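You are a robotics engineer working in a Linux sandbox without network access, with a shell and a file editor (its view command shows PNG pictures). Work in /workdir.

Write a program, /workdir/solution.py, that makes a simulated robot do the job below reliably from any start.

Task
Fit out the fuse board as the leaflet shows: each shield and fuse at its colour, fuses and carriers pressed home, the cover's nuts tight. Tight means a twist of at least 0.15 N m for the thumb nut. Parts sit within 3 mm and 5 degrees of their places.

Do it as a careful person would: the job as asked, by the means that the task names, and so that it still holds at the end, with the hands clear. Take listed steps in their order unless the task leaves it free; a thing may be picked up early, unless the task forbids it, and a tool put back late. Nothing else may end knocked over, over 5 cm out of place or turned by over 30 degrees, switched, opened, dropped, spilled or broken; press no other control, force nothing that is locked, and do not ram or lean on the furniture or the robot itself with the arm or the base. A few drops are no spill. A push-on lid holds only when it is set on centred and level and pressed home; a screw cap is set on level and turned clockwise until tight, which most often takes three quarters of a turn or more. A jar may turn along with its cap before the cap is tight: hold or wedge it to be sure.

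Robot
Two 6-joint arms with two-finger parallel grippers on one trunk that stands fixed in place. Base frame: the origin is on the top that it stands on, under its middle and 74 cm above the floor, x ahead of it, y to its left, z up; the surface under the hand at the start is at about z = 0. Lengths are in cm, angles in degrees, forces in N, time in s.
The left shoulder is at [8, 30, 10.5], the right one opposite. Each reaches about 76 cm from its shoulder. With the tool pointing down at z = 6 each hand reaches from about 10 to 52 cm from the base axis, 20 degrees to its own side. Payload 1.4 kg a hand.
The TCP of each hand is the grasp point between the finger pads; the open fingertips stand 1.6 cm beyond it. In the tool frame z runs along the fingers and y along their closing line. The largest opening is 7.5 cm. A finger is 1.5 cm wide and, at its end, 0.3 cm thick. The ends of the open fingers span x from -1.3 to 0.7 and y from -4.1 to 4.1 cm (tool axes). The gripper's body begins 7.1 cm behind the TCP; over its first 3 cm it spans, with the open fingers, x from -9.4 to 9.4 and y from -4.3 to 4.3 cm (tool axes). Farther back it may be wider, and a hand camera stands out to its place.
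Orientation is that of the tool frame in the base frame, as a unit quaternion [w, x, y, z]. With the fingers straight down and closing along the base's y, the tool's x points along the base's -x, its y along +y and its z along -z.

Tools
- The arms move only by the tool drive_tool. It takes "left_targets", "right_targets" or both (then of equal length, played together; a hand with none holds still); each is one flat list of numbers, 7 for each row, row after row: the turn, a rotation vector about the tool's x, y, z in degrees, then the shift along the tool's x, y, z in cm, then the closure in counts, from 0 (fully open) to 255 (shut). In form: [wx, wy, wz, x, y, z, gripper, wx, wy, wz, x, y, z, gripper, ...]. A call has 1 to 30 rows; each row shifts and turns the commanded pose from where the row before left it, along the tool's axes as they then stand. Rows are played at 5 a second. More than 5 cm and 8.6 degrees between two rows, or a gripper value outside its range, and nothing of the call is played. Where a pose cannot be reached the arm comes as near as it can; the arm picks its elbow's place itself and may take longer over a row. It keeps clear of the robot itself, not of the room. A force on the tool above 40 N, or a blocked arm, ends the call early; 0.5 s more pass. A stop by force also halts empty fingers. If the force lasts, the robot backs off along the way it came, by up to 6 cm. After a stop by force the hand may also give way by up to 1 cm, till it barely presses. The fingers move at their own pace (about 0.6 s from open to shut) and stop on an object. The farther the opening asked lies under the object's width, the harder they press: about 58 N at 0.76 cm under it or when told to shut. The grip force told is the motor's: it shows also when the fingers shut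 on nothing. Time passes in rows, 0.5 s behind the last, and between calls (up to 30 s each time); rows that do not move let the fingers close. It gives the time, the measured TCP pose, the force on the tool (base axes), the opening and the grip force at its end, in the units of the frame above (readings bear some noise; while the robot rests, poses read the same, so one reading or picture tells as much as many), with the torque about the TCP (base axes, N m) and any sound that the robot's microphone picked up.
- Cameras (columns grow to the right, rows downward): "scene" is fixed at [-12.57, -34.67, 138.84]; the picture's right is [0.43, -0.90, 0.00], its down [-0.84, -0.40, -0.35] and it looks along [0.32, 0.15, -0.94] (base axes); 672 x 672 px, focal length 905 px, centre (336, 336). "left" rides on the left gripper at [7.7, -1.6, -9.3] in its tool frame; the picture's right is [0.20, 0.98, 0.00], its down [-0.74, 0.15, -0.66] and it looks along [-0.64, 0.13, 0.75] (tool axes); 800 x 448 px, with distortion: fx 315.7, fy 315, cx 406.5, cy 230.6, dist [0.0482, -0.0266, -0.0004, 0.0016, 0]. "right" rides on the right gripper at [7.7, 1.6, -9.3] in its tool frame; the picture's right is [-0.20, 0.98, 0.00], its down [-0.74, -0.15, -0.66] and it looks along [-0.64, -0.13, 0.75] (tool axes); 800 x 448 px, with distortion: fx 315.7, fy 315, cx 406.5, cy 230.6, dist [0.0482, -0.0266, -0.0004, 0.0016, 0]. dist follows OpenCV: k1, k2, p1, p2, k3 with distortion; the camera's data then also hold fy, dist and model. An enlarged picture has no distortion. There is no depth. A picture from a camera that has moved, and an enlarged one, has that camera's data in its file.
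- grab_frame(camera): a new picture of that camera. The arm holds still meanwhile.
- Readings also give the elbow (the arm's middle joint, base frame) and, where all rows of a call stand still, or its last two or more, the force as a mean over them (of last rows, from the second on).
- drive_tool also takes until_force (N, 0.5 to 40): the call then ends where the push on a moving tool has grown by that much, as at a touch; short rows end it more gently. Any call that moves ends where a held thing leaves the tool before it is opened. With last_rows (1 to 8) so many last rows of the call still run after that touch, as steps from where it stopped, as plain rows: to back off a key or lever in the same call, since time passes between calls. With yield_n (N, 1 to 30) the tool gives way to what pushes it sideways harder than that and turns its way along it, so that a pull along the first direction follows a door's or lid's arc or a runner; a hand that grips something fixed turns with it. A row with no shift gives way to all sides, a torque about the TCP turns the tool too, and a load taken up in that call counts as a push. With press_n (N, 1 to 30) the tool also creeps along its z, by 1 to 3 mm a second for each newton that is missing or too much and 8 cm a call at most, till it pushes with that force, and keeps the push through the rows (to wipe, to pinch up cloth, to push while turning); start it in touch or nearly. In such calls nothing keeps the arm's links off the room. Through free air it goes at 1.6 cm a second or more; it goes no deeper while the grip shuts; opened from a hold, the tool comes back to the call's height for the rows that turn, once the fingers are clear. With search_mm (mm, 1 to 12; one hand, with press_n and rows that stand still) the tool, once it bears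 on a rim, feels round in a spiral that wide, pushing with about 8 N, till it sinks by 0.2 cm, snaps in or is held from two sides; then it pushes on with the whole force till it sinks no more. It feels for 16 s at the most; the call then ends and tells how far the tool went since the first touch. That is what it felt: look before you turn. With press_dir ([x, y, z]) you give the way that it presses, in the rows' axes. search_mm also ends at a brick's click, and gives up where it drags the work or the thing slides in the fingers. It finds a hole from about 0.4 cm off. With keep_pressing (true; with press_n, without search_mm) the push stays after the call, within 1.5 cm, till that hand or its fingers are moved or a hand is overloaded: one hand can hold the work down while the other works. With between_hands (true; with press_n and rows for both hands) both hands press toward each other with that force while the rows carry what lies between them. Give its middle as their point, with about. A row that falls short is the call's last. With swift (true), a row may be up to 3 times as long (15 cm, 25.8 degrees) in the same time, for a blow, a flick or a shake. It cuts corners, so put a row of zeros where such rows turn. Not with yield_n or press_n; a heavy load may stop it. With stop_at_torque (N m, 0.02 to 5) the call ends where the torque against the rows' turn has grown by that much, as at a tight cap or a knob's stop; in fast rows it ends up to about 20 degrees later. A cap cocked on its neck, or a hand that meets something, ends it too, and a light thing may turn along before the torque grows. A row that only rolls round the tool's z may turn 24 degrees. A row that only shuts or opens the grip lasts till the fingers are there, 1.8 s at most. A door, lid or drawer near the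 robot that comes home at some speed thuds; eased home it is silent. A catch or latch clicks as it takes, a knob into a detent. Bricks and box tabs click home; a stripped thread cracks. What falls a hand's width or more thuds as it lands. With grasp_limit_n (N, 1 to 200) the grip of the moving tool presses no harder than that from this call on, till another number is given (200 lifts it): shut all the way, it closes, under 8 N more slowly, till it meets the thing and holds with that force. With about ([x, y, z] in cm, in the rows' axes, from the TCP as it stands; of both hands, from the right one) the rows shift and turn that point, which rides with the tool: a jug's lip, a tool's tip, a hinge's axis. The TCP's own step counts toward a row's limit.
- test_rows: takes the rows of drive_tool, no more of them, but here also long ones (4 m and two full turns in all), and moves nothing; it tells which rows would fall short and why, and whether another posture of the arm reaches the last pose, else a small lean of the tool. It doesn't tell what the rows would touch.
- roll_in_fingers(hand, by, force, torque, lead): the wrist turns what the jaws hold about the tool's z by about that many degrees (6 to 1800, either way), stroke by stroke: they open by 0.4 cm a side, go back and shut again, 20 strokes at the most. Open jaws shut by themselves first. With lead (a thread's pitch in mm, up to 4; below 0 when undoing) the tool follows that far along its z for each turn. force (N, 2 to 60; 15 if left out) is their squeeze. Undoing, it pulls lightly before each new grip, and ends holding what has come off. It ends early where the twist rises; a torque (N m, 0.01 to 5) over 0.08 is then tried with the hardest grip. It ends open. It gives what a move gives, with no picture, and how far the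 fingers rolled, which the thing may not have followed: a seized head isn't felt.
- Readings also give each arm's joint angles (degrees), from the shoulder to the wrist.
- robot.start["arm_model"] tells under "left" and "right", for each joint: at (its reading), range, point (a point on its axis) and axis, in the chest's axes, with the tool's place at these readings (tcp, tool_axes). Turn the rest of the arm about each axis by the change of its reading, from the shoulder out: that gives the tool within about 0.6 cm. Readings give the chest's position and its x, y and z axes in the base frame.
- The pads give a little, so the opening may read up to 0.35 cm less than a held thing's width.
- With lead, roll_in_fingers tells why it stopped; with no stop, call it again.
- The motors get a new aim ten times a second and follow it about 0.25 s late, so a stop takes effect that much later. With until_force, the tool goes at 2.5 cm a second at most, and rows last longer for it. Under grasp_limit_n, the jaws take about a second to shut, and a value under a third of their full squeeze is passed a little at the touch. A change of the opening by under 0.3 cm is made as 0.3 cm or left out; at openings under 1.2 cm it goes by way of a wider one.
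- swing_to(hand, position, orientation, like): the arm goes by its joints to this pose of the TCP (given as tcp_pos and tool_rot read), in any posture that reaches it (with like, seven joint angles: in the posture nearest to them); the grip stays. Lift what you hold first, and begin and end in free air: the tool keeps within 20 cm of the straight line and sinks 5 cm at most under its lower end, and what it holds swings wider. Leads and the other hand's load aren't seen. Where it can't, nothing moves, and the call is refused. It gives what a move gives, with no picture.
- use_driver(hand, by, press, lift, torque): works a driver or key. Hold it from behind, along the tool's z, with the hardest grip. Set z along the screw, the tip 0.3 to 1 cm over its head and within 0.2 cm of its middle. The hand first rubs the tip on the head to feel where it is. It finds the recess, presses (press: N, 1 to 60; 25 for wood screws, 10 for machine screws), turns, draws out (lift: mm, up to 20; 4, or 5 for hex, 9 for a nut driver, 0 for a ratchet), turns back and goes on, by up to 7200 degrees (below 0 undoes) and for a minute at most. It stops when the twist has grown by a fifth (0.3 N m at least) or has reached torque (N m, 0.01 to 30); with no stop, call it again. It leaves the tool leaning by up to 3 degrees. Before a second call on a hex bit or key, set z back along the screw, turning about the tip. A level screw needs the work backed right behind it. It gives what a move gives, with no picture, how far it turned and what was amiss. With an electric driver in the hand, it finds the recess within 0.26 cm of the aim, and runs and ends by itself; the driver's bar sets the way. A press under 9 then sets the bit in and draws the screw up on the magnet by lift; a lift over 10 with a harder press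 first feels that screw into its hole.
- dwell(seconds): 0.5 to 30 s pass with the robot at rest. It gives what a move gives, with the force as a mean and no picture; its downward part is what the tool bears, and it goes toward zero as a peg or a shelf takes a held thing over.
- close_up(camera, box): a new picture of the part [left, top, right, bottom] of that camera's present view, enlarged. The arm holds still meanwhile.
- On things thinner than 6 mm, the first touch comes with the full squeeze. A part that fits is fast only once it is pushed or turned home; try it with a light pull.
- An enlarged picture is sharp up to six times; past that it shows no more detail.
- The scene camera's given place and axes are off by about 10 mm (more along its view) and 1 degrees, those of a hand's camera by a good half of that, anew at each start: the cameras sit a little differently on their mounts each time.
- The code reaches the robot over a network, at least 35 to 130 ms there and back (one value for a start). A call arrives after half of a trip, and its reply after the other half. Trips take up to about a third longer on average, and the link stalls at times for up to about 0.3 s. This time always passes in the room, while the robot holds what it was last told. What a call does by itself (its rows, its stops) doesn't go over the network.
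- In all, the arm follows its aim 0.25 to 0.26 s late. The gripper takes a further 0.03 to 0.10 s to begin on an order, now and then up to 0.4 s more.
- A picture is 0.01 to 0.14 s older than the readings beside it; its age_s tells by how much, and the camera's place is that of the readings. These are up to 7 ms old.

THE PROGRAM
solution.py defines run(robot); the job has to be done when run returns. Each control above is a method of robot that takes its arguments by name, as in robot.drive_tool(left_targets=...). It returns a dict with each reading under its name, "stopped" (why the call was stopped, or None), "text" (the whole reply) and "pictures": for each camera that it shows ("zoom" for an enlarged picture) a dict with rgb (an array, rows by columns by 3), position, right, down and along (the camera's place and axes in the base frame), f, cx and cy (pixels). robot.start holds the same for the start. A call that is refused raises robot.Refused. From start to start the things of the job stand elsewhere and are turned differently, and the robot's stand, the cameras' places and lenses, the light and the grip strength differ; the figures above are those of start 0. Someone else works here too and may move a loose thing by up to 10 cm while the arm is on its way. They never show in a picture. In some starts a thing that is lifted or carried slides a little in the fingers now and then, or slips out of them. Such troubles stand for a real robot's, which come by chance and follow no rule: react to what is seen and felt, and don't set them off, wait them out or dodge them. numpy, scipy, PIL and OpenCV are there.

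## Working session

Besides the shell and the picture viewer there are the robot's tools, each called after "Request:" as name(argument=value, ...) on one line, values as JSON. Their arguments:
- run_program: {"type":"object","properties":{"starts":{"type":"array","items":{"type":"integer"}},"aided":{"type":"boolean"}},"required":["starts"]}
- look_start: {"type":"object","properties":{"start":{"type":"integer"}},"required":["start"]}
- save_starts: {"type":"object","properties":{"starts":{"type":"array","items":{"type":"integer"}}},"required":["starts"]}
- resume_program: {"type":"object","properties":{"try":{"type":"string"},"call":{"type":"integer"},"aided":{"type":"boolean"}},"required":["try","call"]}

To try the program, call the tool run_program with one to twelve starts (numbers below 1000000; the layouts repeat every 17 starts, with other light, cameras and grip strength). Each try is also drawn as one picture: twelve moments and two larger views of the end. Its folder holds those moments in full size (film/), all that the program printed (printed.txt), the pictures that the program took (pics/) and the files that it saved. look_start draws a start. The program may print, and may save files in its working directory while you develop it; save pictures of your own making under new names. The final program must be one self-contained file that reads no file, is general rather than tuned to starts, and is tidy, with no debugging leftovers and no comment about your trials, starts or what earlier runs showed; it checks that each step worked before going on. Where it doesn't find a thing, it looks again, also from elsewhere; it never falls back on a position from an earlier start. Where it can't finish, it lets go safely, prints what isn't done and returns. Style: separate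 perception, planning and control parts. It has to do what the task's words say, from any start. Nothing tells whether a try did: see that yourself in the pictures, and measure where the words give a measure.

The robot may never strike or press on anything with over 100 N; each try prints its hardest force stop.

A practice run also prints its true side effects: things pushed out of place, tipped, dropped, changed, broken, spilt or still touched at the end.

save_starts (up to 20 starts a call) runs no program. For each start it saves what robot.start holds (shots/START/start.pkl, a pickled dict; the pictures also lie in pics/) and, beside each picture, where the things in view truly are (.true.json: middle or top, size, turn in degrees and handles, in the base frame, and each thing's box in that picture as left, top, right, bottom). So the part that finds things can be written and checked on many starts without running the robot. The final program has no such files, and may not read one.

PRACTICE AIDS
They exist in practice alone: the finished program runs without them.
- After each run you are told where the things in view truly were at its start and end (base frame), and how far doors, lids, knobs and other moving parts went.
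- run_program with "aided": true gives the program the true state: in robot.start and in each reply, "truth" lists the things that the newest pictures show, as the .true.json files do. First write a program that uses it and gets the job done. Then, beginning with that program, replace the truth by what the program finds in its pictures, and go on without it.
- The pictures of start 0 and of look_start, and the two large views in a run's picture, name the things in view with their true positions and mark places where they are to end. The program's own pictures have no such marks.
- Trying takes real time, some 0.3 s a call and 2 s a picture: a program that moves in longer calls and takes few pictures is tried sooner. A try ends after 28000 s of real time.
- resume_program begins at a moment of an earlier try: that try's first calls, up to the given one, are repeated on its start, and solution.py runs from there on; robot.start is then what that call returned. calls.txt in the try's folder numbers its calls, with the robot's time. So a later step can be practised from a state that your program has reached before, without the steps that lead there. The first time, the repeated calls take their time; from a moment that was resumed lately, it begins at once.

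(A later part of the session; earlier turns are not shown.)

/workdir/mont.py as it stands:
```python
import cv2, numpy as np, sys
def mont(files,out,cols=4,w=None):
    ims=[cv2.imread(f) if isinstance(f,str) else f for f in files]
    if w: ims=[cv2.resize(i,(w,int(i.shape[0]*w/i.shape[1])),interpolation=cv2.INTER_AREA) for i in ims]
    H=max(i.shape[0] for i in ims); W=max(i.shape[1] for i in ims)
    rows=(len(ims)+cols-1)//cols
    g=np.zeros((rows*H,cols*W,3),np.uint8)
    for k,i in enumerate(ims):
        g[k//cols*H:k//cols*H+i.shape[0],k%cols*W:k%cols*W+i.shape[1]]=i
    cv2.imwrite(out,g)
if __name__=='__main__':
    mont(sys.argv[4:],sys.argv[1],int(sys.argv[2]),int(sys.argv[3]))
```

```bash
cd /workdir; cat > dev/base.py <<'EOF'
import os, sys, time, pickle, math
import numpy as np, cv2
from scipy.spatial.transform import Rotation as Rot
np.set_printoptions(precision=2,suppress=True,linewidth=200)
def rv(v):  return cv2.Rodrigues(np.radians(np.asarray(v,float)))[0]
def logr(R): return np.degrees(Rot.from_matrix(R).as_rotvec())
def mk(R=None,p=(0,0,0)):
    T=np.eye(4)
    if R is not None: T[:3,:3]=R
    T[:3,3]=p; return T
def inv(T): return mk(T[:3,:3].T,-T[:3,:3].T@T[:3,3])
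DOWN=np.diag([-1.,1,-1])
def down(p,yaw=0,pitch=0,roll=0): return mk(rv([0,0,yaw])@DOWN@rv([0,pitch,0])@rv([roll,0,0]),p)
def pose(r,h):
    q=r[h+'_tool_rot']; return mk(Rot.from_quat([q[1],q[2],q[3],q[0]]).as_matrix(),r[h+'_tcp_pos'])
def campose(p):
    R=np.column_stack([p['right'],p['down'],p['along']]); u,_,v=np.linalg.svd(R); return mk(u@v,p['position'])
J=[0,1,3,4,5,6]
class Kin:
    def __init__(s,start,h):
        m=start['arm_model'][h]; c=np.array(start['chest position'])
        s.at=np.array(m['at'])[J]; s.P=np.array(m['point'])[J]+c; s.A=np.array(m['axis'])[J]; s.A/=np.linalg.norm(s.A,axis=1)[:,None]
        s.rng=np.array(m['range'])[J]; R=np.array(m['tool_axes']).T; u,_,v=np.linalg.svd(R); s.E=mk(u@v,np.array(m['tcp'])+c)
    def fk(s,q,full=False):
        T=np.eye(4);P=[];A=[]
        for i in range(6):
            P.append(T[:3,:3]@s.P[i]+T[:3,3]);A.append(T[:3,:3]@s.A[i])
            R=rv(s.A[i]*(q[i]-s.at[i])); T=T@mk(R,s.P[i]-R@s.P[i])
        T=T@s.E
        return (T,np.array(P),np.array(A)) if full else T
    def jac(s,q):
        T,P,A=s.fk(q,True); return T,np.vstack([np.cross(A,T[:3,3]-P).T*math.pi/180,A.T])
    def ik(s,T,q=None):
        if q is None:
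            d=T[:3,3]-s.P[0]; az=math.degrees(math.atan2(d[1],d[0])); yaw=math.degrees(math.atan2(-T[0,1],T[1,1]))
            sg=s.A[0][2]; q=np.array([az*np.sign(sg),25,85,70,90,((yaw-az+180)%360-180)*np.sign(s.A[5][2])])
        q=np.array(q,float)
        for i in range(40):
            F,Jm=s.jac(q); e=np.r_[T[:3,3]-F[:3,3],logr(T[:3,:3]@F[:3,:3].T)]
            if np.abs(e).max()<1e-3: return q
            d=np.linalg.solve(Jm.T@Jm+1e-4*np.eye(6),Jm.T@e); q+=d*min(1,25/np.abs(d).max())
        return None
    def margin(s,q): return -99 if q is None else min((q-s.rng[:,0]).min(),(s.rng[:,1]-q).min())
class Bot:
    def __init__(s,robot):
        s.r=robot; s.last=robot.start; s.log=[]; s.n=0
        s.kin={h:Kin(robot.start,h) for h in('left','right')} if 'arm_model' in robot.start else {h:Kin(pickle.load(open('/workdir/shots/0/start.pkl','rb')),h) for h in('left','right')}
        s.aim={h:pose(s.last,h) for h in('left','right')}; s.grip={'left':0,'right':0}
    def call(s,name,**k):
        r=getattr(s.r,name)(**k); s.n+=1
        if 'clock' in r and 'left_tcp_pos' in r: s.last=r
        return r
    def q(s,h): return np.array(s.last[h+'_joint angles'])[J]
    def T(s,h): return pose(s.last,h)
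    def play(s,h,poses,grip=None,**k):
        if grip is not None: s.grip[h]=grip
        for i in range(0,len(poses),30):
            rows=[];A=s.aim[h]
            for T in poses[i:i+30]:
                D=inv(A)@T; rows+=list(logr(D[:3,:3]))+list(D[:3,3])+[s.grip[h]]; A=T
            r=s.call('drive_tool',**{h+'_targets':[float(x) for x in rows]},**k); s.aim[h]=A
            if r['stopped']: s.aim[h]=s.T(h); print('stopped',r['stopped']); break
        return r
    def line(s,h,T,step=4,ang=8,**k):
        A=s.aim[h]; w=logr(A[:3,:3].T@T[:3,:3]); d=T[:3,3]-A[:3,3]
        n=max(1,math.ceil(np.linalg.norm(d)/step),math.ceil(np.linalg.norm(w)/ang))
        return s.play(h,[mk(A[:3,:3]@rv(w*i/n),A[:3,3]+d*i/n) for i in range(1,n+1)],**k)
    def joint(s,h,T,**k):
        K=s.kin[h]; q0=K.ik(s.aim[h],s.q(h)); q1=K.ik(T)
        if K.margin(q1)<0: print('unreachable',T[:3,3],q1); return None
        n=1
        while True:
            P=[K.fk(q0+(q1-q0)*i/n) for i in range(n+1)]
            if all(np.linalg.norm(a[:3,3]-b[:3,3])<4.5 and np.linalg.norm(logr(a[:3,:3].T@b[:3,:3]))<8.3 for a,b in zip(P,P[1:])): break
            n+=1
        return s.play(h,P[1:],**k)
    def shot(s,cam,box=None,tag=None):
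        r=s.call('grab_frame',camera=cam) if box is None else s.call('close_up',camera=cam,box=[float(b) for b in box])
        p=r['pictures'][cam if box is None else 'zoom']
        s.log.append(dict(cam=cam,tag=tag,pic=p,read={k:v for k,v in s.last.items() if k not in('pictures','text')},aim={h:a.copy() for h,a in s.aim.items()}))
        return p
    def save(s): pickle.dump(s.log,open('log.pkl','wb'))
EOF
cat > dev/ws.py <<'EOF'
from base import *
st=pickle.load(open('/workdir/shots/0/start.pkl','rb')); K=Kin(st,'right')
for pitch in (0,10,20,-10):
  print('pitch',pitch)
  for r in range(8,64,4):
    zs=[z for z in range(0,45) if K.margin(K.ik(down([6+r,-30,z],0,pitch)))>1]
    print(r,(min(zs),max(zs)) if zs else None,end='; ')
  print()
print(down([0,0,0],0,10))
EOF
cd dev; python3 ws.py
```

```text
pitch 0
8 (0, 13); 12 (0, 15); 16 (0, 16); 20 (0, 17); 24 (0, 17); 28 (0, 16); 32 (0, 15); 36 (0, 13); 40 (0, 10); 44 (0, 6); 48 None; 52 None; 56 None; 60 None; 
pitch 10
8 (0, 12); 12 (0, 13); 16 (0, 14); 20 (0, 14); 24 (0, 13); 28 (0, 12); 32 (0, 10); 36 (0, 7); 40 (0, 3); 44 None; 48 None; 52 None; 56 None; 60 None; 
pitch 20
8 (0, 10); 12 (0, 11); 16 (0, 11); 20 (0, 11); 24 (0, 10); 28 (0, 8); 32 (0, 5); 36 (0, 0); 40 None; 44 None; 48 None; 52 None; 56 None; 60 None; 
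pitch -10
8 (0, 14); 12 (0, 17); 16 (0, 19); 20 (0, 20); 24 (0, 21); 28 (0, 21); 32 (0, 20); 36 (0, 19); 40 (0, 17); 44 (0, 13); 48 (0, 8); 52 None; 56 None; 60 None; 
[[-0.98  0.   -0.17  0.  ]
 [ 0.    1.    0.    0.  ]
 [ 0.17  0.   -0.98  0.  ]
 [ 0.    0.    0.    1.  ]]
```

```bash
cd /workdir; cat > solution.py <<'EOF'
import sys; sys.path.insert(0,'/workdir/dev')
from base import *
def run(robot):
    b=Bot(robot); h='right'
    b.line(h,down([36,-30,14]))
    for p,yaw,pitch,roll in [((33,-14,14),90,0,0),((33,-8,13),90,0,0),((31,-3,12),90,-5,0),((36,-10,12),45,-5,0),((36,-10,12),0,-5,0),((30,-8,12),0,-5,0),((24,-10,12),0,0,0),((33,-18,13),-45,0,0),((33,-14,12),-80,-10,0),((33,-12,17),30,-10,0),((28,-16,18),30,-10,0),((30,-8,11),120,0,0)]:
        if b.joint(h,down(p,yaw,pitch,roll)) is None: continue
        b.shot(h,[0,0,800,448],'full')
        for box in ([100,0,500,224],[350,0,750,224],[250,130,650,354]): b.shot(h,box,'z')
    b.joint(h,down((30,-18,14),60))
    for g in (0,60,120,180,255):
        b.play(h,[b.aim[h]]*3,grip=g); print(g,b.last['right_grip_width'])
        b.shot(h,[200,130,600,354],'finger')
    b.save()
EOF
```

```text
(no output)
```

Request:
run_program(starts=[4])

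```text
start 4: the program ran to its end; ended at 34 s after 72 calls; force stops 0; side effects: none; picture: runs/004_start4/film.png
truly, at the start (base frame, cm): white fuse shield middle [37.0, 20.0, 0.5], turned -86.0 degrees; blue fuse shield middle [46.9, 3.4, 0.5], turned 11.0 degrees; red fuse shield middle [28.9, 30.9, 0.5], turned 111.0 degrees; green fuse shield middle [45.8, 18.0, 0.5], turned 103.0 degrees; fuse cover middle [47.8, -39.5, 2.6], turned -6.0 degrees; white cartridge fuse middle [39.0, 8.6, 0.3], turned -123.0 degrees; blue cartridge fuse middle [20.9, 2.3, 0.5], turned 51.0 degrees; red cartridge fuse middle [46.0, 24.5, 0.6], turned 113.0 degrees; green cartridge fuse middle [31.8, 13.0, 0.8], turned 140.0 degrees; fuse carrier middle [38.8, -31.3, 1.6], turned -80.0 degrees; fuse carrier middle [16.1, -31.2, 1.6], turned -117.0 degrees; fuse carrier middle [28.1, -36.3, 1.6], turned 92.0 degrees; fuse carrier middle [36.2, -51.1, 1.6], turned -69.0 degrees; thumb nut middle [36.0, 37.7, 0.7], turned -173.0 degrees; thumb nut middle [14.9, 28.1, 0.7], turned 17.0 degrees; fuse rest middle [26.0, 15.0, 1.2], turned -90.0 degrees
truly, at the end (base frame, cm): white fuse shield middle [37.0, 20.0, 0.5], turned -86.0 degrees; blue fuse shield middle [46.9, 3.4, 0.5], turned 11.0 degrees; red fuse shield middle [28.9, 30.9, 0.5], turned 111.0 degrees; green fuse shield middle [45.8, 18.0, 0.5], turned 103.0 degrees; fuse cover middle [47.8, -39.5, 2.6], turned -6.0 degrees; white cartridge fuse middle [39.0, 8.6, 0.3], turned -123.0 degrees; blue cartridge fuse middle [20.9, 2.3, 0.5], turned 51.0 degrees; red cartridge fuse middle [46.0, 24.5, 0.6], turned 113.0 degrees; green cartridge fuse middle [31.8, 13.0, 0.8], turned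 140.0 degrees; fuse carrier middle [38.8, -31.3, 1.6], turned -80.0 degrees; fuse carrier middle [16.1, -31.2, 1.6], turned -117.0 degrees; fuse carrier middle [28.1, -36.3, 1.6], turned 92.0 degrees; fuse carrier middle [36.2, -51.1, 1.6], turned -69.0 degrees; thumb nut middle [36.0, 37.7, 0.7], turned -173.0 degrees; thumb nut middle [14.9, 28.1, 0.7], turned 17.0 degrees; fuse rest middle [26.0, 15.0, 1.2], turned -90.0 degrees
0 7.5
60 5.7
120 4.0
180 2.2
255 0.0
```

```bash
cd /workdir; R=$(ls -d runs/* | tail -1); echo $R; python3 - $R <<'EOF'
import pickle,sys
from mont import mont
L=pickle.load(open(sys.argv[1]+'/log.pkl','rb'))
mont([l['pic']['rgb'][...,::-1] for l in L if l['tag']=='full'],'v/a.png',3,660)
mont([l['pic']['rgb'][...,::-1] for l in L if l['tag']=='finger'],'v/b.png',3,660)
EOF
```

```text
runs/004_start4
```

View /workdir/v/a.png

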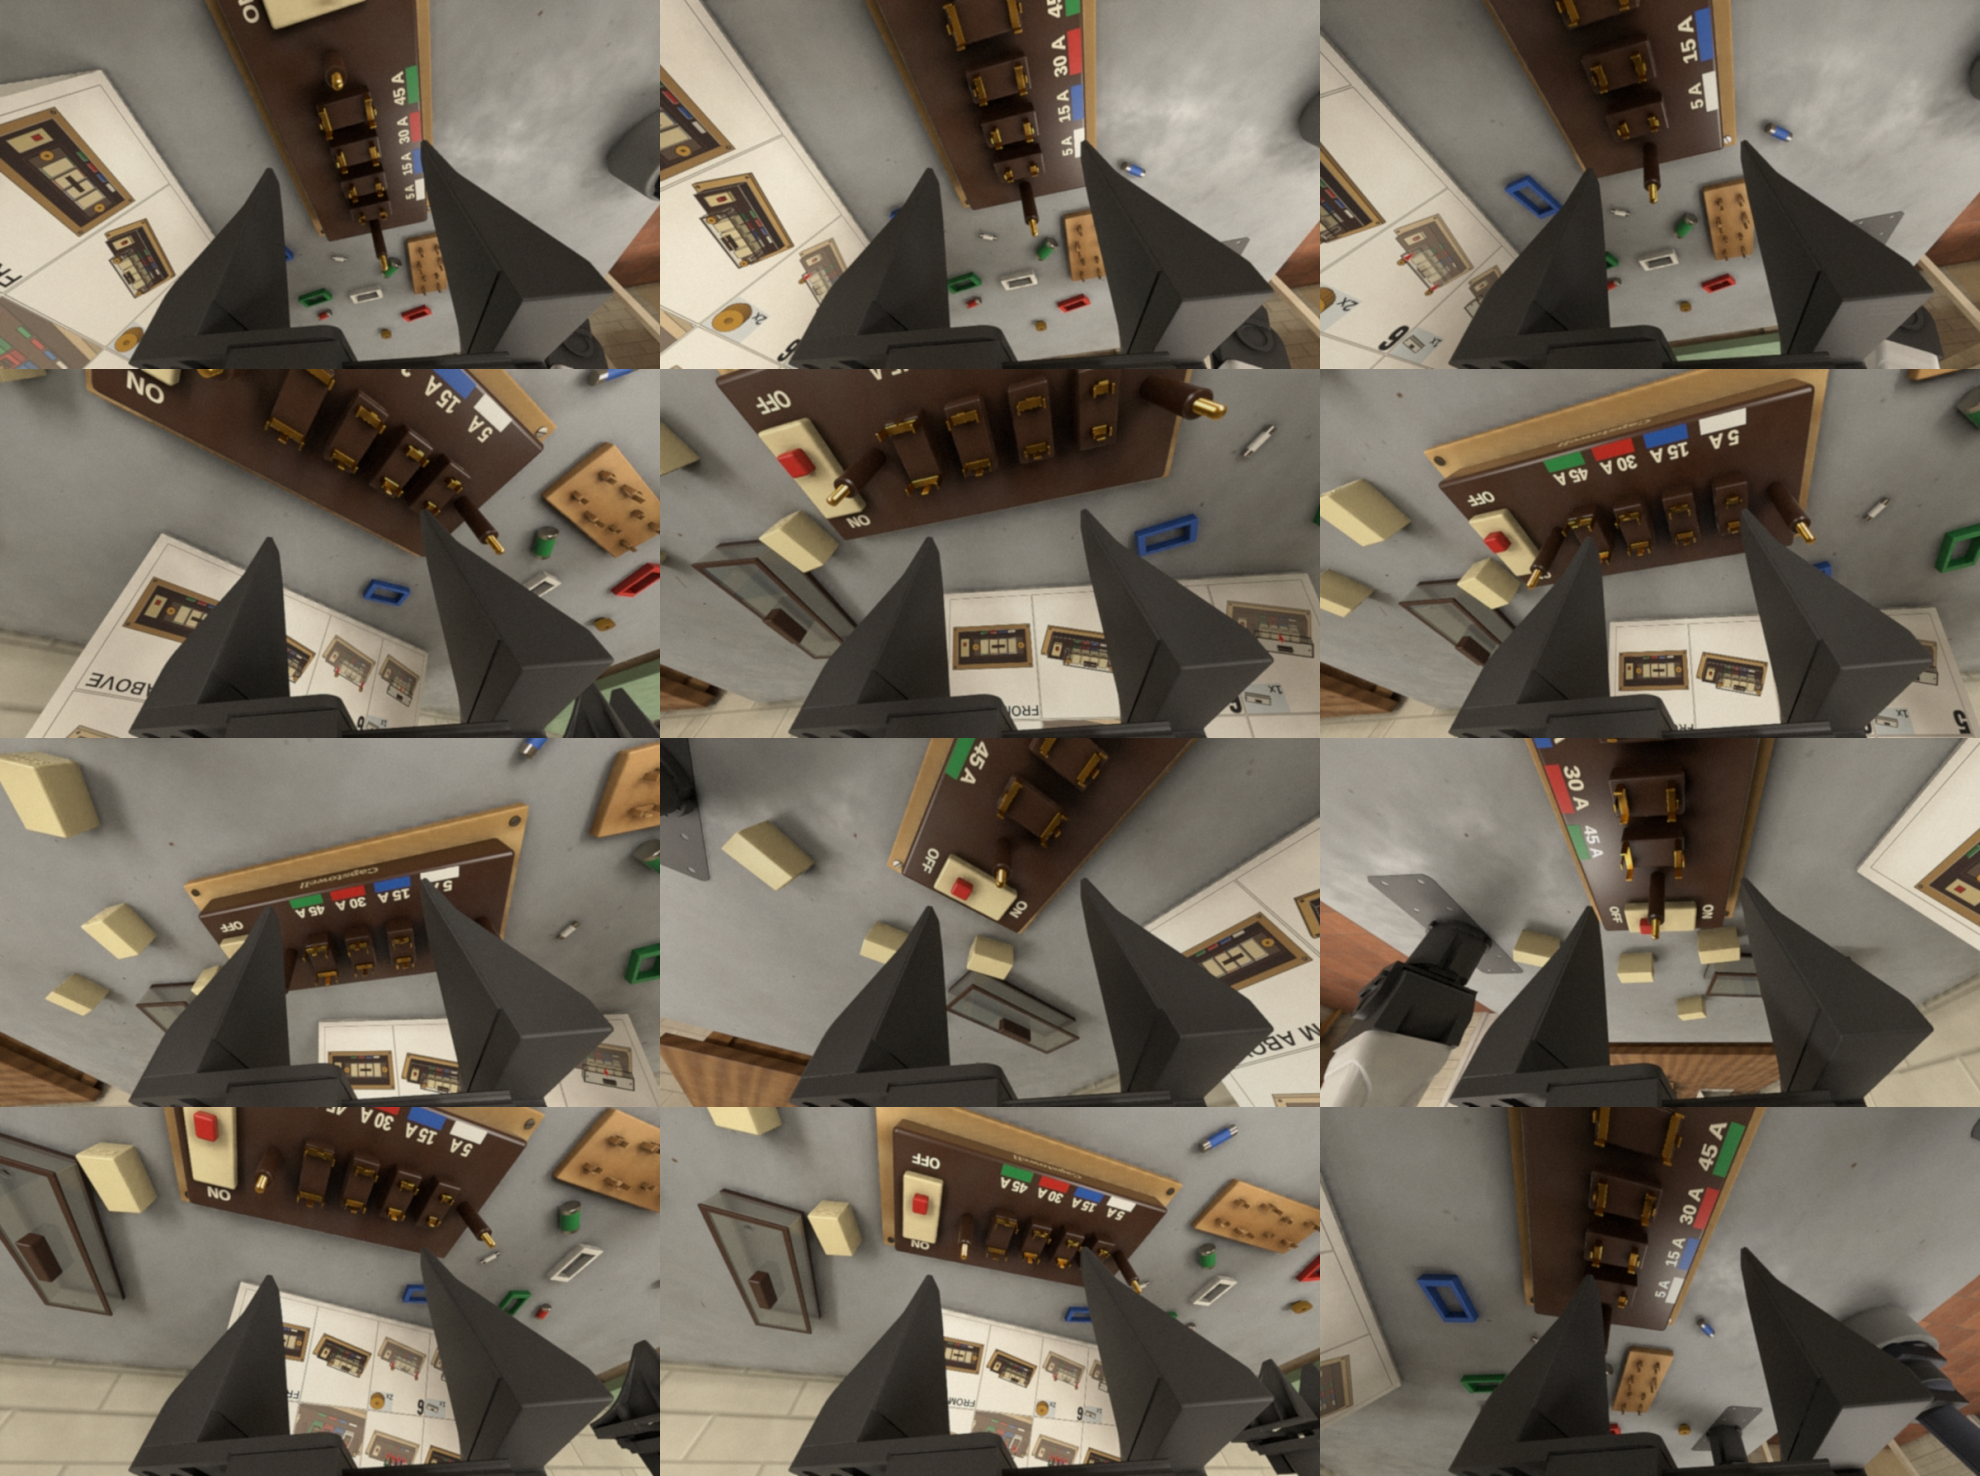

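View /workdir/v/b.png

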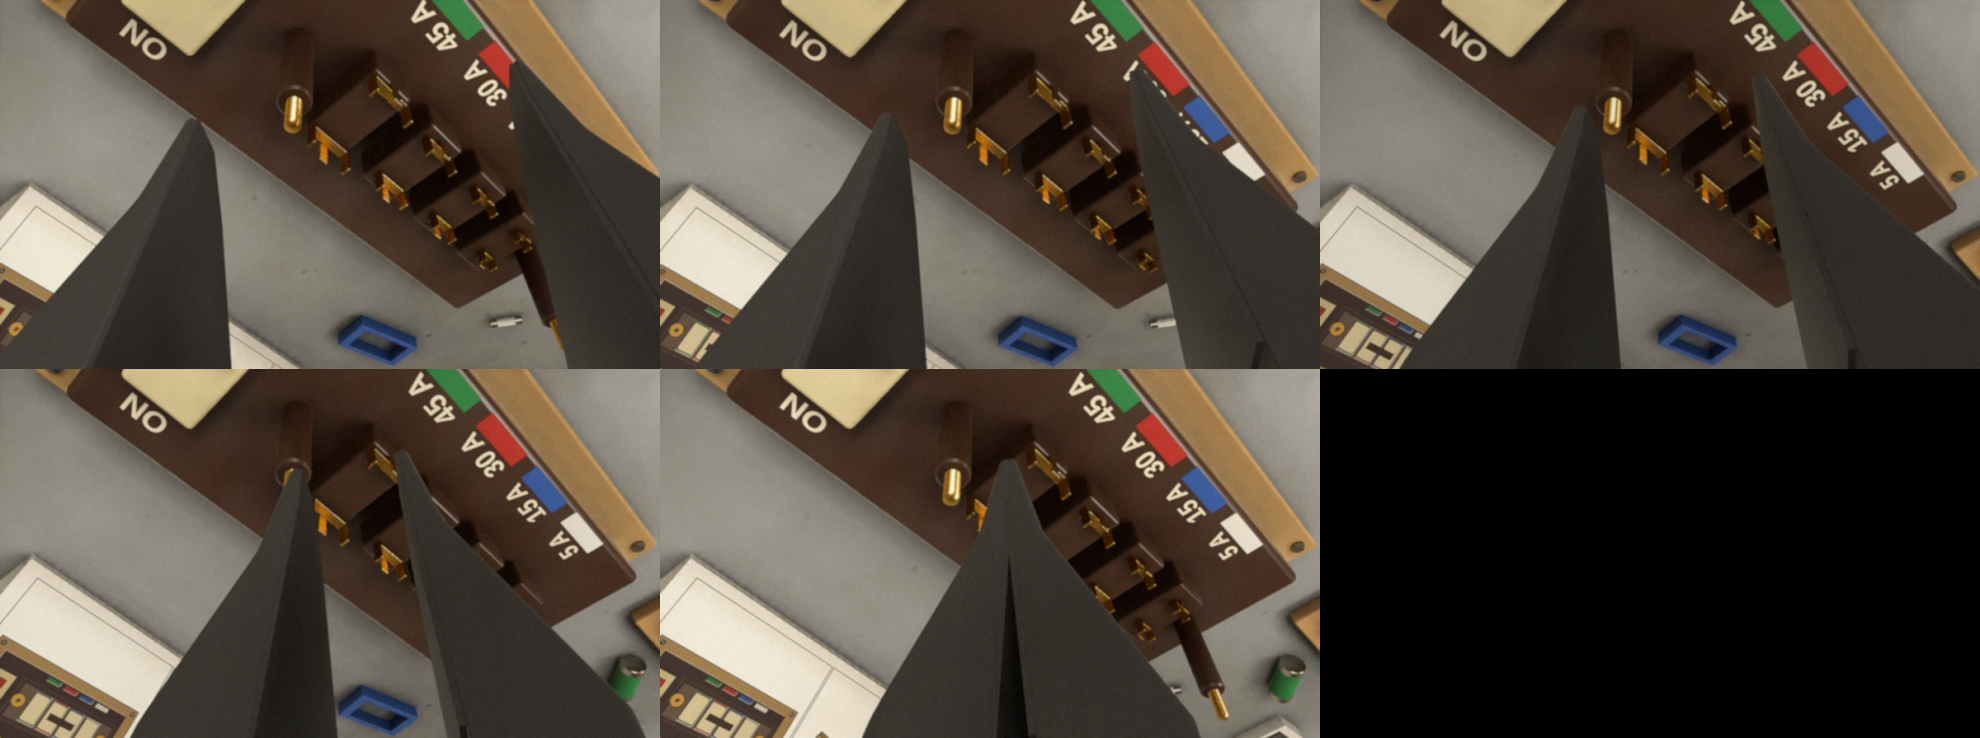

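```bash
cd /workdir; cat > solution.py <<'EOF'
import sys; sys.path.insert(0,'/workdir/dev')
from base import *
def proj(p,P):
    c=inv(campose(p))@np.r_[P,1]; return np.array([p['cx']+p['f']*c[0]/c[2],p['cy']+p['f']*c[1]/c[2]]),p['f']/c[2]
def run(robot):
    b=Bot(robot); sc=robot.start['pictures']['scene']
    def zoom(P,size,tag):
        u,s=proj(sc,P); hw=max(56,size*s/2)
        u=np.clip(u,hw,672-hw)
        return b.shot('scene',[u[0]-hw,u[1]-hw,u[0]+hw,u[1]+hw],tag)
    if abs(sc['position'][2]-41)<8:
        p=b.T('left')[:3,3]
        for yaw in (0,30,60,90,120,150):
            b.joint('left',down([p[0],p[1],12],yaw)); zoom(b.T('left')[:3,3]+[0,0,3],12,'finger')
            if yaw in(30,120): zoom(b.T('left')[:3,3]+[0,0,14],40,'hand')
    b.joint('left',down([0,55,15],100)); b.joint('right',down([0,-55,15],-100))
    p=b.shot('scene',None,'scene')
    rgb=p['rgb'].astype(float); hsv=cv2.cvtColor(p['rgb'],cv2.COLOR_RGB2HSV)
    tr=[t for t in robot.start['truth'] if 'cover' in t['name']] 
    sh=np.array([t['centre'] for t in robot.start['truth'] if 'blue fuse shield' in t['name']][0]); 
    ca=np.array(tr[0]['centre'])
    c=np.array([33,(sh[1]+ca[1])/2,3])
    zoom(c,40,'board')
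    for dy in(-10,0,10): zoom(c+[0,dy,0],18,'board')
    zoom(ca,22,'cover')
    for t in robot.start['truth']:
        if 'nut' in t['name']: zoom(t['centre'],5,'nut')
    b.save()
EOF
```

```text
(no output)
```

Request:
run_program(starts=[9,2,16], aided=true)

```text
start 9: the program ran to its end; ended at 15 s after 24 calls; force stops 0; side effects: none; picture: runs/005_start9/film.png
truly, at the start (base frame, cm): white fuse shield middle [46.6, 39.5, 0.5], turned 18.0 degrees; blue fuse shield middle [42.3, 30.9, 0.5], turned -71.0 degrees; red fuse shield middle [43.1, 48.4, 0.5], turned -178.0 degrees; green fuse shield middle [38.2, 41.5, 0.5], turned -6.0 degrees; fuse cover middle [38.0, -18.5, 2.6], turned 117.0 degrees; white cartridge fuse middle [23.7, 45.4, 0.3], turned 135.0 degrees; blue cartridge fuse middle [20.1, 23.1, 0.5], turned -171.0 degrees; red cartridge fuse middle [13.7, 45.5, 0.6], turned -56.0 degrees; green cartridge fuse middle [31.4, 34.8, 0.8], turned -130.0 degrees; fuse carrier middle [24.5, -14.5, 1.6], turned -6.0 degrees; fuse carrier middle [26.5, -22.7, 1.6], turned 174.0 degrees; fuse carrier middle [7.9, -15.5, 1.6], turned 83.0 degrees; fuse carrier middle [30.1, -43.4, 1.6], turned 36.0 degrees; thumb nut middle [28.2, 49.6, 0.7], turned -150.0 degrees; thumb nut middle [14.1, 35.3, 0.7], turned -70.0 degrees; fuse rest middle [26.0, 35.0, 1.2], turned -90.0 degrees
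truly, at the end (base frame, cm): white fuse shield middle [46.6, 39.5, 0.5], turned 18.0 degrees; blue fuse shield middle [42.3, 30.9, 0.5], turned -71.0 degrees; red fuse shield middle [43.1, 48.4, 0.5], turned -178.0 degrees; green fuse shield middle [38.2, 41.5, 0.5], turned -6.0 degrees; fuse cover middle [38.0, -18.5, 2.6], turned 117.0 degrees; white cartridge fuse middle [23.7, 45.4, 0.3], turned 135.0 degrees; blue cartridge fuse middle [20.1, 23.1, 0.5], turned -171.0 degrees; red cartridge fuse middle [13.7, 45.5, 0.6], turned -56.0 degrees; green cartridge fuse middle [31.4, 34.8, 0.8], turned -130.0 degrees; fuse carrier middle [24.5, -14.5, 1.6], turned -6.0 degrees; fuse carrier middle [26.5, -22.7, 1.6], turned 174.0 degrees; fuse carrier middle [7.9, -15.5, 1.6], turned 83.0 degrees; fuse carrier middle [30.1, -43.4, 1.6], turned 36.0 degrees; thumb nut middle [28.2, 49.6, 0.7], turned -150.0 degrees; fuse rest middle [26.0, 35.0, 1.2], turned -90.0 degrees

start 2: the program ran to its end; ended at 8 s after 10 calls; force stops 0; side effects: none; picture: runs/005_start2/film.png
truly, at the start (base frame, cm): white fuse shield middle [52.4, 21.8, 0.5], turned 101.0 degrees; blue fuse shield middle [41.4, 23.4, 0.5], turned -24.0 degrees; red fuse shield middle [27.5, 34.1, 0.5], turned 4.0 degrees; green fuse shield middle [32.7, 23.5, 0.5], turned -65.0 degrees; fuse cover middle [36.5, -30.5, 2.6], turned -90.0 degrees; white cartridge fuse middle [34.0, 32.5, 0.3], turned 20.0 degrees; blue cartridge fuse middle [27.2, 18.0, 0.5], turned 36.0 degrees; red cartridge fuse middle [18.0, 26.2, 0.6], turned -151.0 degrees; green cartridge fuse middle [11.9, 21.0, 0.8], turned -175.0 degrees; fuse carrier middle [11.9, -7.1, 1.6], turned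 -96.0 degrees; fuse carrier middle [24.7, -33.1, 1.6], turned 160.0 degrees; fuse carrier middle [29.9, -36.3, 1.6], turned 7.0 degrees; fuse carrier middle [16.4, -23.6, 1.6], turned -152.0 degrees; thumb nut middle [29.2, 44.9, 0.7], turned -65.0 degrees; thumb nut middle [11.5, 38.9, 0.7], turned -26.0 degrees; fuse rest middle [22.9, 22.2, 1.2], turned -86.0 degrees
truly, at the end (base frame, cm): white fuse shield middle [52.4, 21.8, 0.5], turned 101.0 degrees; blue fuse shield middle [41.4, 23.4, 0.5], turned -24.0 degrees; red fuse shield middle [27.5, 34.1, 0.5], turned 4.0 degrees; green fuse shield middle [32.7, 23.5, 0.5], turned -65.0 degrees; fuse cover middle [36.5, -30.5, 2.6], turned -90.0 degrees; white cartridge fuse middle [34.0, 32.5, 0.3], turned 20.0 degrees; blue cartridge fuse middle [27.2, 18.0, 0.5], turned 36.0 degrees; red cartridge fuse middle [18.0, 26.2, 0.6], turned -151.0 degrees; green cartridge fuse middle [11.9, 21.0, 0.8], turned -175.0 degrees; fuse carrier middle [11.9, -7.1, 1.6], turned -96.0 degrees; fuse carrier middle [24.7, -33.1, 1.6], turned 160.0 degrees; fuse carrier middle [29.9, -36.3, 1.6], turned 7.0 degrees; fuse carrier middle [16.4, -23.6, 1.6], turned -152.0 degrees; thumb nut middle [29.2, 44.9, 0.7], turned -65.0 degrees; thumb nut middle [11.5, 38.9, 0.7], turned -26.0 degrees; fuse rest middle [22.9, 22.2, 1.2], turned -86.0 degrees

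start 16: the program ran to its end; ended at 8 s after 10 calls; force stops 0; side effects: none; picture: runs/005_start16/film.png
truly, at the start (base frame, cm): white fuse shield middle [51.6, 3.0, 0.5], turned 85.0 degrees; blue fuse shield middle [37.9, -13.6, 0.5], turned -110.0 degrees; red fuse shield middle [36.1, 13.2, 0.5], turned -10.0 degrees; green fuse shield middle [38.1, -3.8, 0.5], turned -77.0 degrees; fuse cover middle [55.1, -55.4, 2.6], turned -18.0 degrees; white cartridge fuse middle [30.8, 0.4, 0.3], turned 161.0 degrees; blue cartridge fuse middle [17.0, -20.5, 0.5], turned -32.0 degrees; red cartridge fuse middle [13.7, -0.2, 0.6], turned -37.0 degrees; green cartridge fuse middle [32.1, -1.9, 0.8], turned -22.0 degrees; fuse carrier middle [11.8, -46.1, 1.6], turned 88.0 degrees; fuse carrier middle [34.6, -53.8, 1.6], turned 104.0 degrees; fuse carrier middle [41.4, -53.2, 1.6], turned -18.0 degrees; fuse carrier middle [8.0, -59.8, 1.6], turned -144.0 degrees; thumb nut middle [38.7, 20.2, 0.7], turned 167.0 degrees; thumb nut middle [16.6, 15.2, 0.7], turned 16.0 degrees; fuse board leaflet middle [52.9, -23.2, 13.3], turned -89.0 degrees
truly, at the end (base frame, cm): white fuse shield middle [51.6, 3.0, 0.5], turned 85.0 degrees; blue fuse shield middle [37.9, -13.6, 0.5], turned -110.0 degrees; red fuse shield middle [36.1, 13.2, 0.5], turned -10.0 degrees; green fuse shield middle [38.1, -3.8, 0.5], turned -77.0 degrees; fuse cover middle [55.1, -55.4, 2.6], turned -18.0 degrees; white cartridge fuse middle [30.8, 0.4, 0.3], turned 161.0 degrees; blue cartridge fuse middle [17.0, -20.5, 0.5], turned -32.0 degrees; red cartridge fuse middle [13.7, -0.2, 0.6], turned -37.0 degrees; green cartridge fuse middle [32.1, -1.9,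 0.8], turned -22.0 degrees; fuse carrier middle [11.8, -46.1, 1.6], turned 88.0 degrees; fuse carrier middle [34.6, -53.8, 1.6], turned 104.0 degrees; fuse carrier middle [41.4, -53.2, 1.6], turned -18.0 degrees; fuse carrier middle [8.0, -59.8, 1.6], turned -144.0 degrees; thumb nut middle [38.7, 20.2, 0.7], turned 167.0 degrees; thumb nut middle [16.6, 15.2, 0.7], turned 16.0 degrees
```

```bash
cd /workdir; ls runs; python3 - <<'EOF'
import pickle,sys,glob
from mont import mont
L=pickle.load(open(glob.glob('runs/*_start9')[-1]+'/log.pkl','rb'))
mont([l['pic']['rgb'][...,::-1] for l in L if l['tag'] in('finger','hand')],'v/a.png',4,500)
L2=pickle.load(open(glob.glob('runs/*_start2')[-1]+'/log.pkl','rb'))
mont([l['pic']['rgb'][...,::-1] for l in L if l['tag'] in('board','cover','nut')][1:6]+[l['pic']['rgb'][...,::-1] for l in L2 if l['tag'] in('cover',)],'v/b.png',3,672)
EOF
```

```text
002_start4
003_start4
004_start4
005_start16
005_start2
005_start9
```

View /workdir/v/a.png

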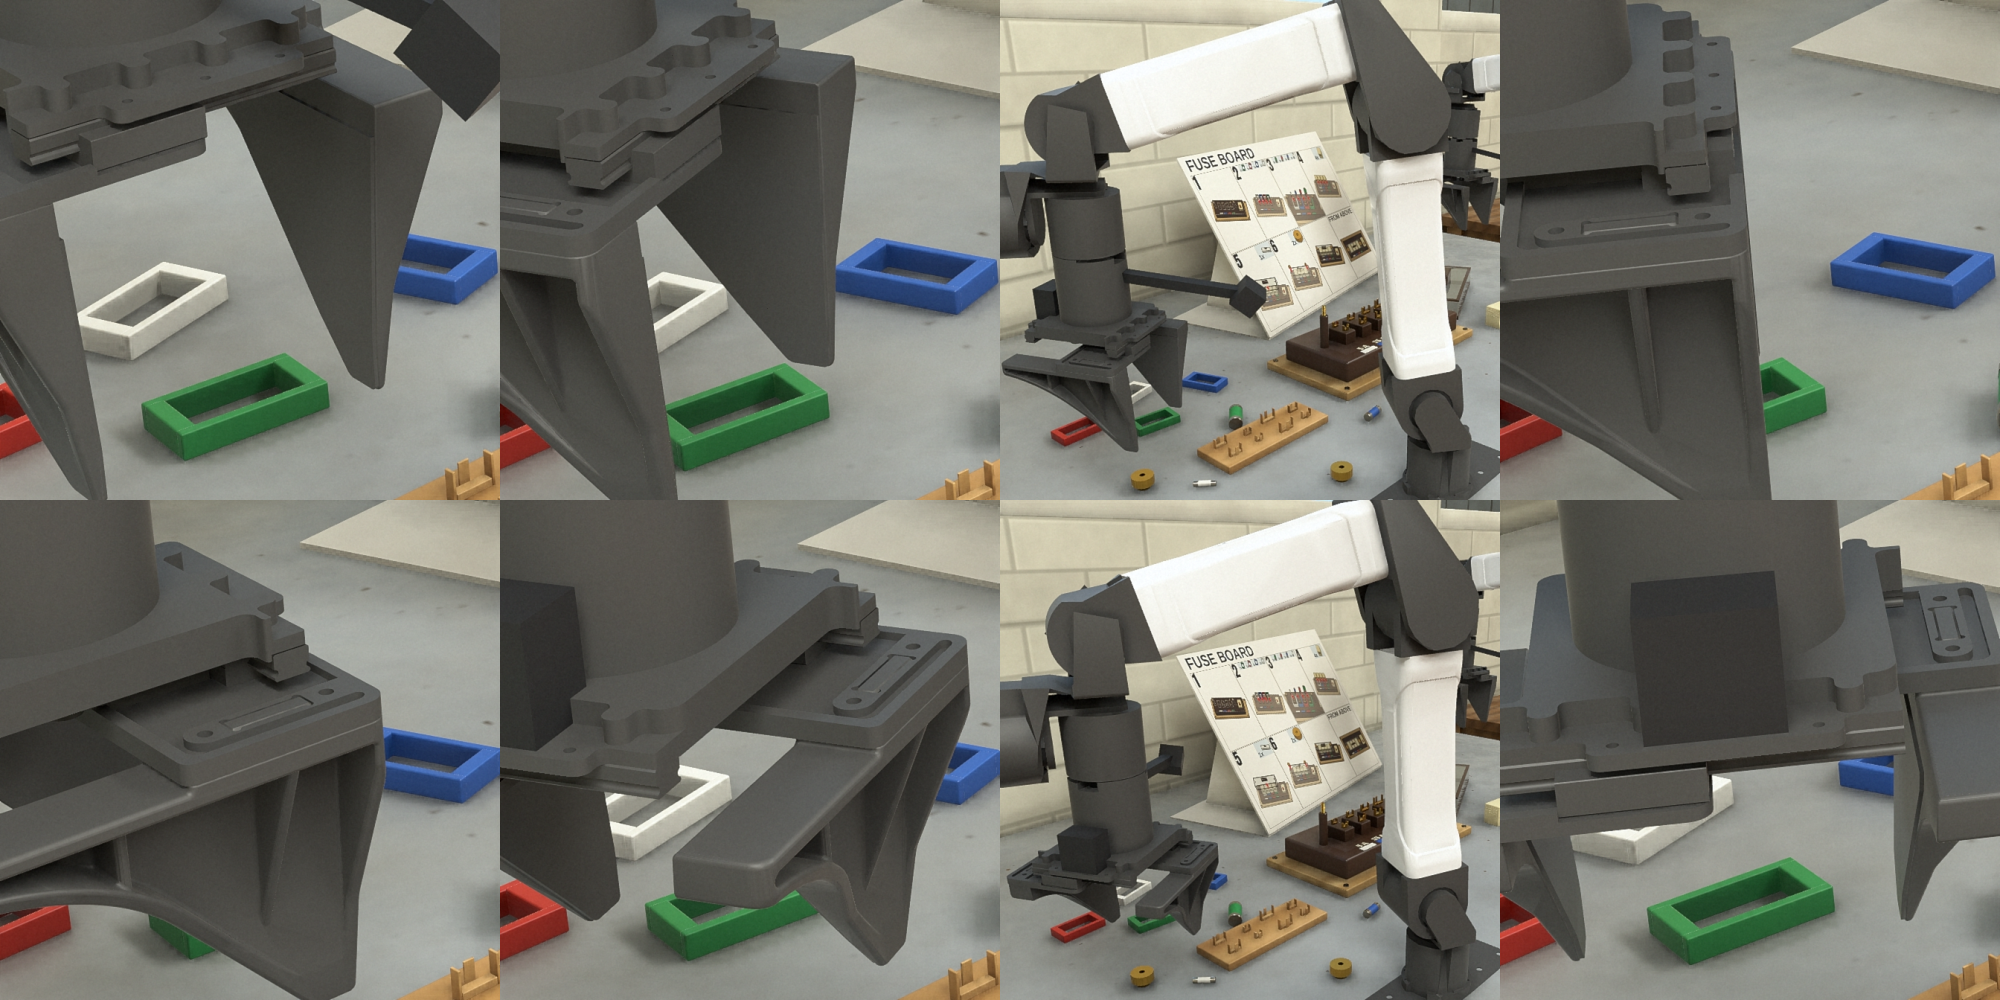

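View /workdir/v/b.png

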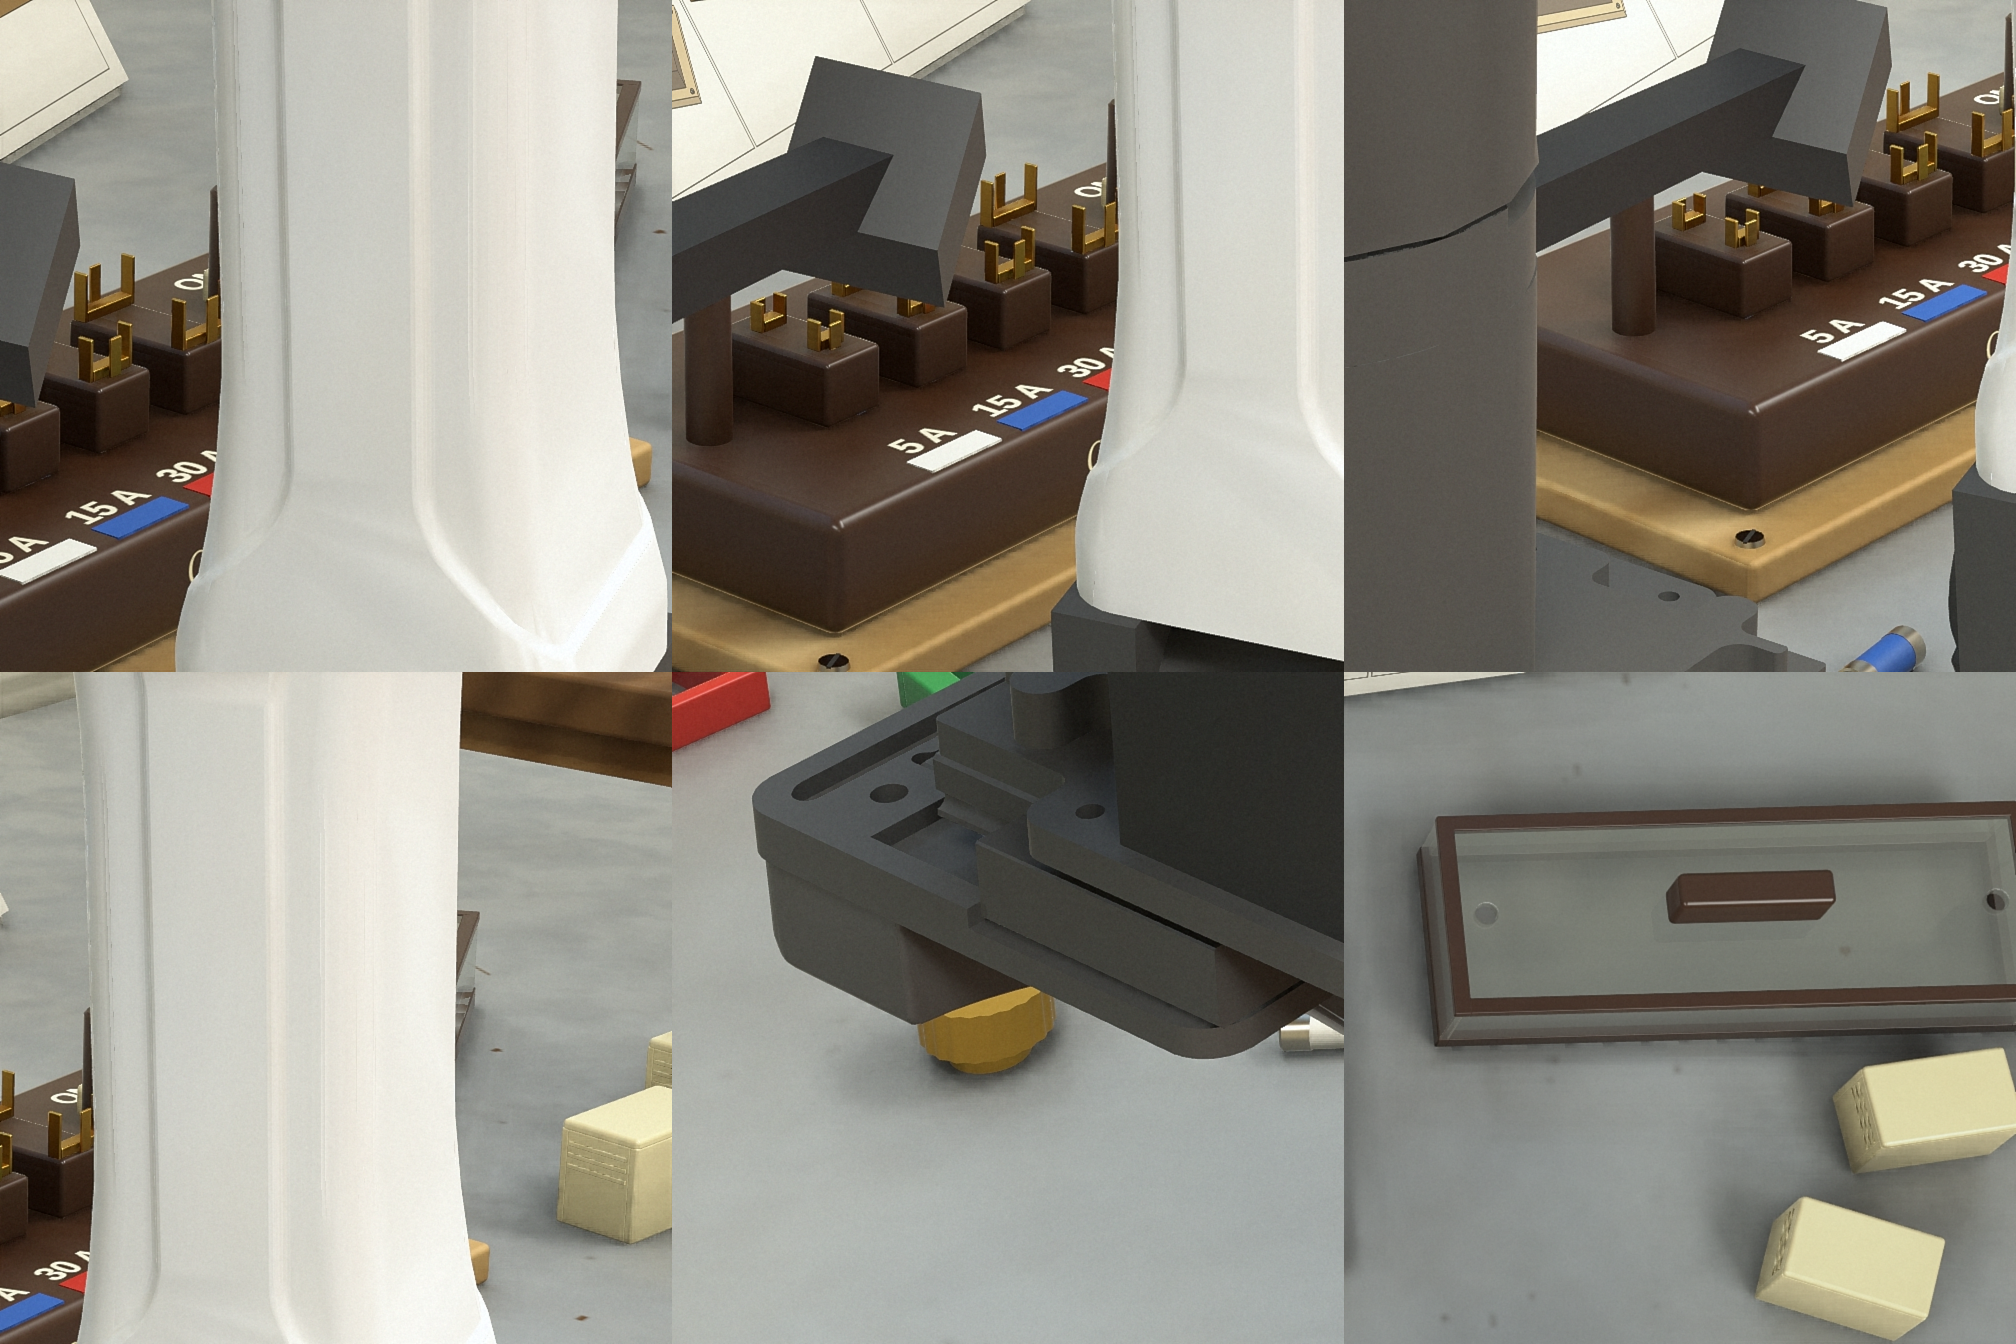

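```bash
cd /workdir; cat > dev/rough.py <<'EOF'
from base import *
import json
from scipy.optimize import least_squares
def cam(f):
    j=json.load(open(f)); return j
j=cam('/workdir/runs/002_start4/pics/011_zoom.json'); T=campose(j)
def bp(u,z,j=j):
    T=campose(j); d=T[:3,:3]@[(u[0]-j['cx'])/j['f'],(u[1]-j['cy'])/j['f'],1]; return T[:3,3]+d*(z-T[2,3])/d[2]
zt=4.0
w=[bp(u,zt) for u in[(230,451),(278,427),(285,441),(237,465)]]; g=[bp(u,zt) for u in[(409,356),(455,333),(461,347),(416,370)]]
p0,p1=bp((150,392),zt),bp((441,243),zt)
X=(p1-p0)/np.linalg.norm(p1-p0); Y=np.cross([0,0,1],X); O=(p0+p1)/2; O[2]=0
B=mk(np.column_stack([X,Y,[0,0,1]]),O); print(B)
f=lambda u,z,j=j:(inv(B)@np.r_[bp(u,z,j),1])[:2]
print('plate',[f(u,1.2) for u in[(21,323),(498,82),(647,307),(159,567)]])
print('box',[f(u,zt) for u in[(66,313),(487,95),(606,267),(174,499)]])
print('white',[f(u,zt) for u in[(230,451),(278,427),(285,441),(237,465)]])
print('green',[f(u,zt) for u in[(409,356),(455,333),(461,347),(416,370)]])
print('pillar',f((150,392),zt),f((441,243),zt))
for z in(8,9,10): print('stud',z,f((149,345),z),f((450,189),z))
print('switch',[f(u,4.8) for u in[(456,163),(503,139),(564,231),(515,256)]])
j2=cam('/workdir/runs/002_start4/pics/009_zoom.json')
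for z in (5.2,5.6,6):print('ped0',z,[f(u,z,j2) for u in[(188,272),(272,238),(353,382),(273,420)]])
for z in (7.5,8,8.5):print('pillar top',z,f((135,349),z,j2))
for z in (9,9.5,10):print('stud top',z,f((132,325),z,j2))
print('pillar foot',f((138,423),zt,j2))
EOF
cd dev; python3 rough.py
```

```text
[[ -0.02   1.     0.    32.75]
 [ -1.    -0.02   0.   -10.65]
 [  0.     0.     1.     0.  ]
 [  0.     0.     0.     1.  ]]
plate [array([-12.22,   7.56]), array([16.97,  7.65]), array([17.03, -7.41]), array([-12.14,  -7.57])]
box [array([-10.26,   5.84]), array([14.99,  6.16]), array([15.28, -5.23]), array([-10.14,  -5.55])]
white [array([-6.49, -4.68]), array([-3.77, -4.73]), array([-3.82, -5.54]), array([-6.54, -5.5 ])]
green [array([ 3.92, -4.59]), array([ 6.61, -4.64]), array([ 6.49, -5.44]), array([ 3.85, -5.42])]
pillar [-8.52  0.  ] [8.52 0.  ]
stud 8 [-8.    0.85] [9.16 0.99]
stud 9 [-8.16  0.5 ] [8.83 0.64]
stud 10 [-8.32  0.14] [8.5  0.28]
switch [array([11.25,  3.25]), array([14.1 ,  3.26]), array([14.15, -2.72]), array([11.22, -2.7 ])]
ped0 5.2 [array([-6.03,  2.3 ]), array([-4.05,  2.12]), array([-4.12, -1.65]), array([-6.05, -1.59])]
ped0 5.6 [array([-6.1 ,  2.15]), array([-4.12,  1.98]), array([-4.19, -1.78]), array([-6.12, -1.72])]
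ped0 6 [array([-6.17,  2.01]), array([-4.2 ,  1.83]), array([-4.27, -1.91]), array([-6.19, -1.84])]
pillar top 7.5 [-8.24  0.47]
pillar top 8 [-8.32  0.3 ]
pillar top 8.5 [-8.4   0.13]
stud top 9 [-8.28  0.45]
stud top 9.5 [-8.36  0.28]
stud top 10 [-8.44  0.1 ]
pillar foot [-8.45  0.14]
```

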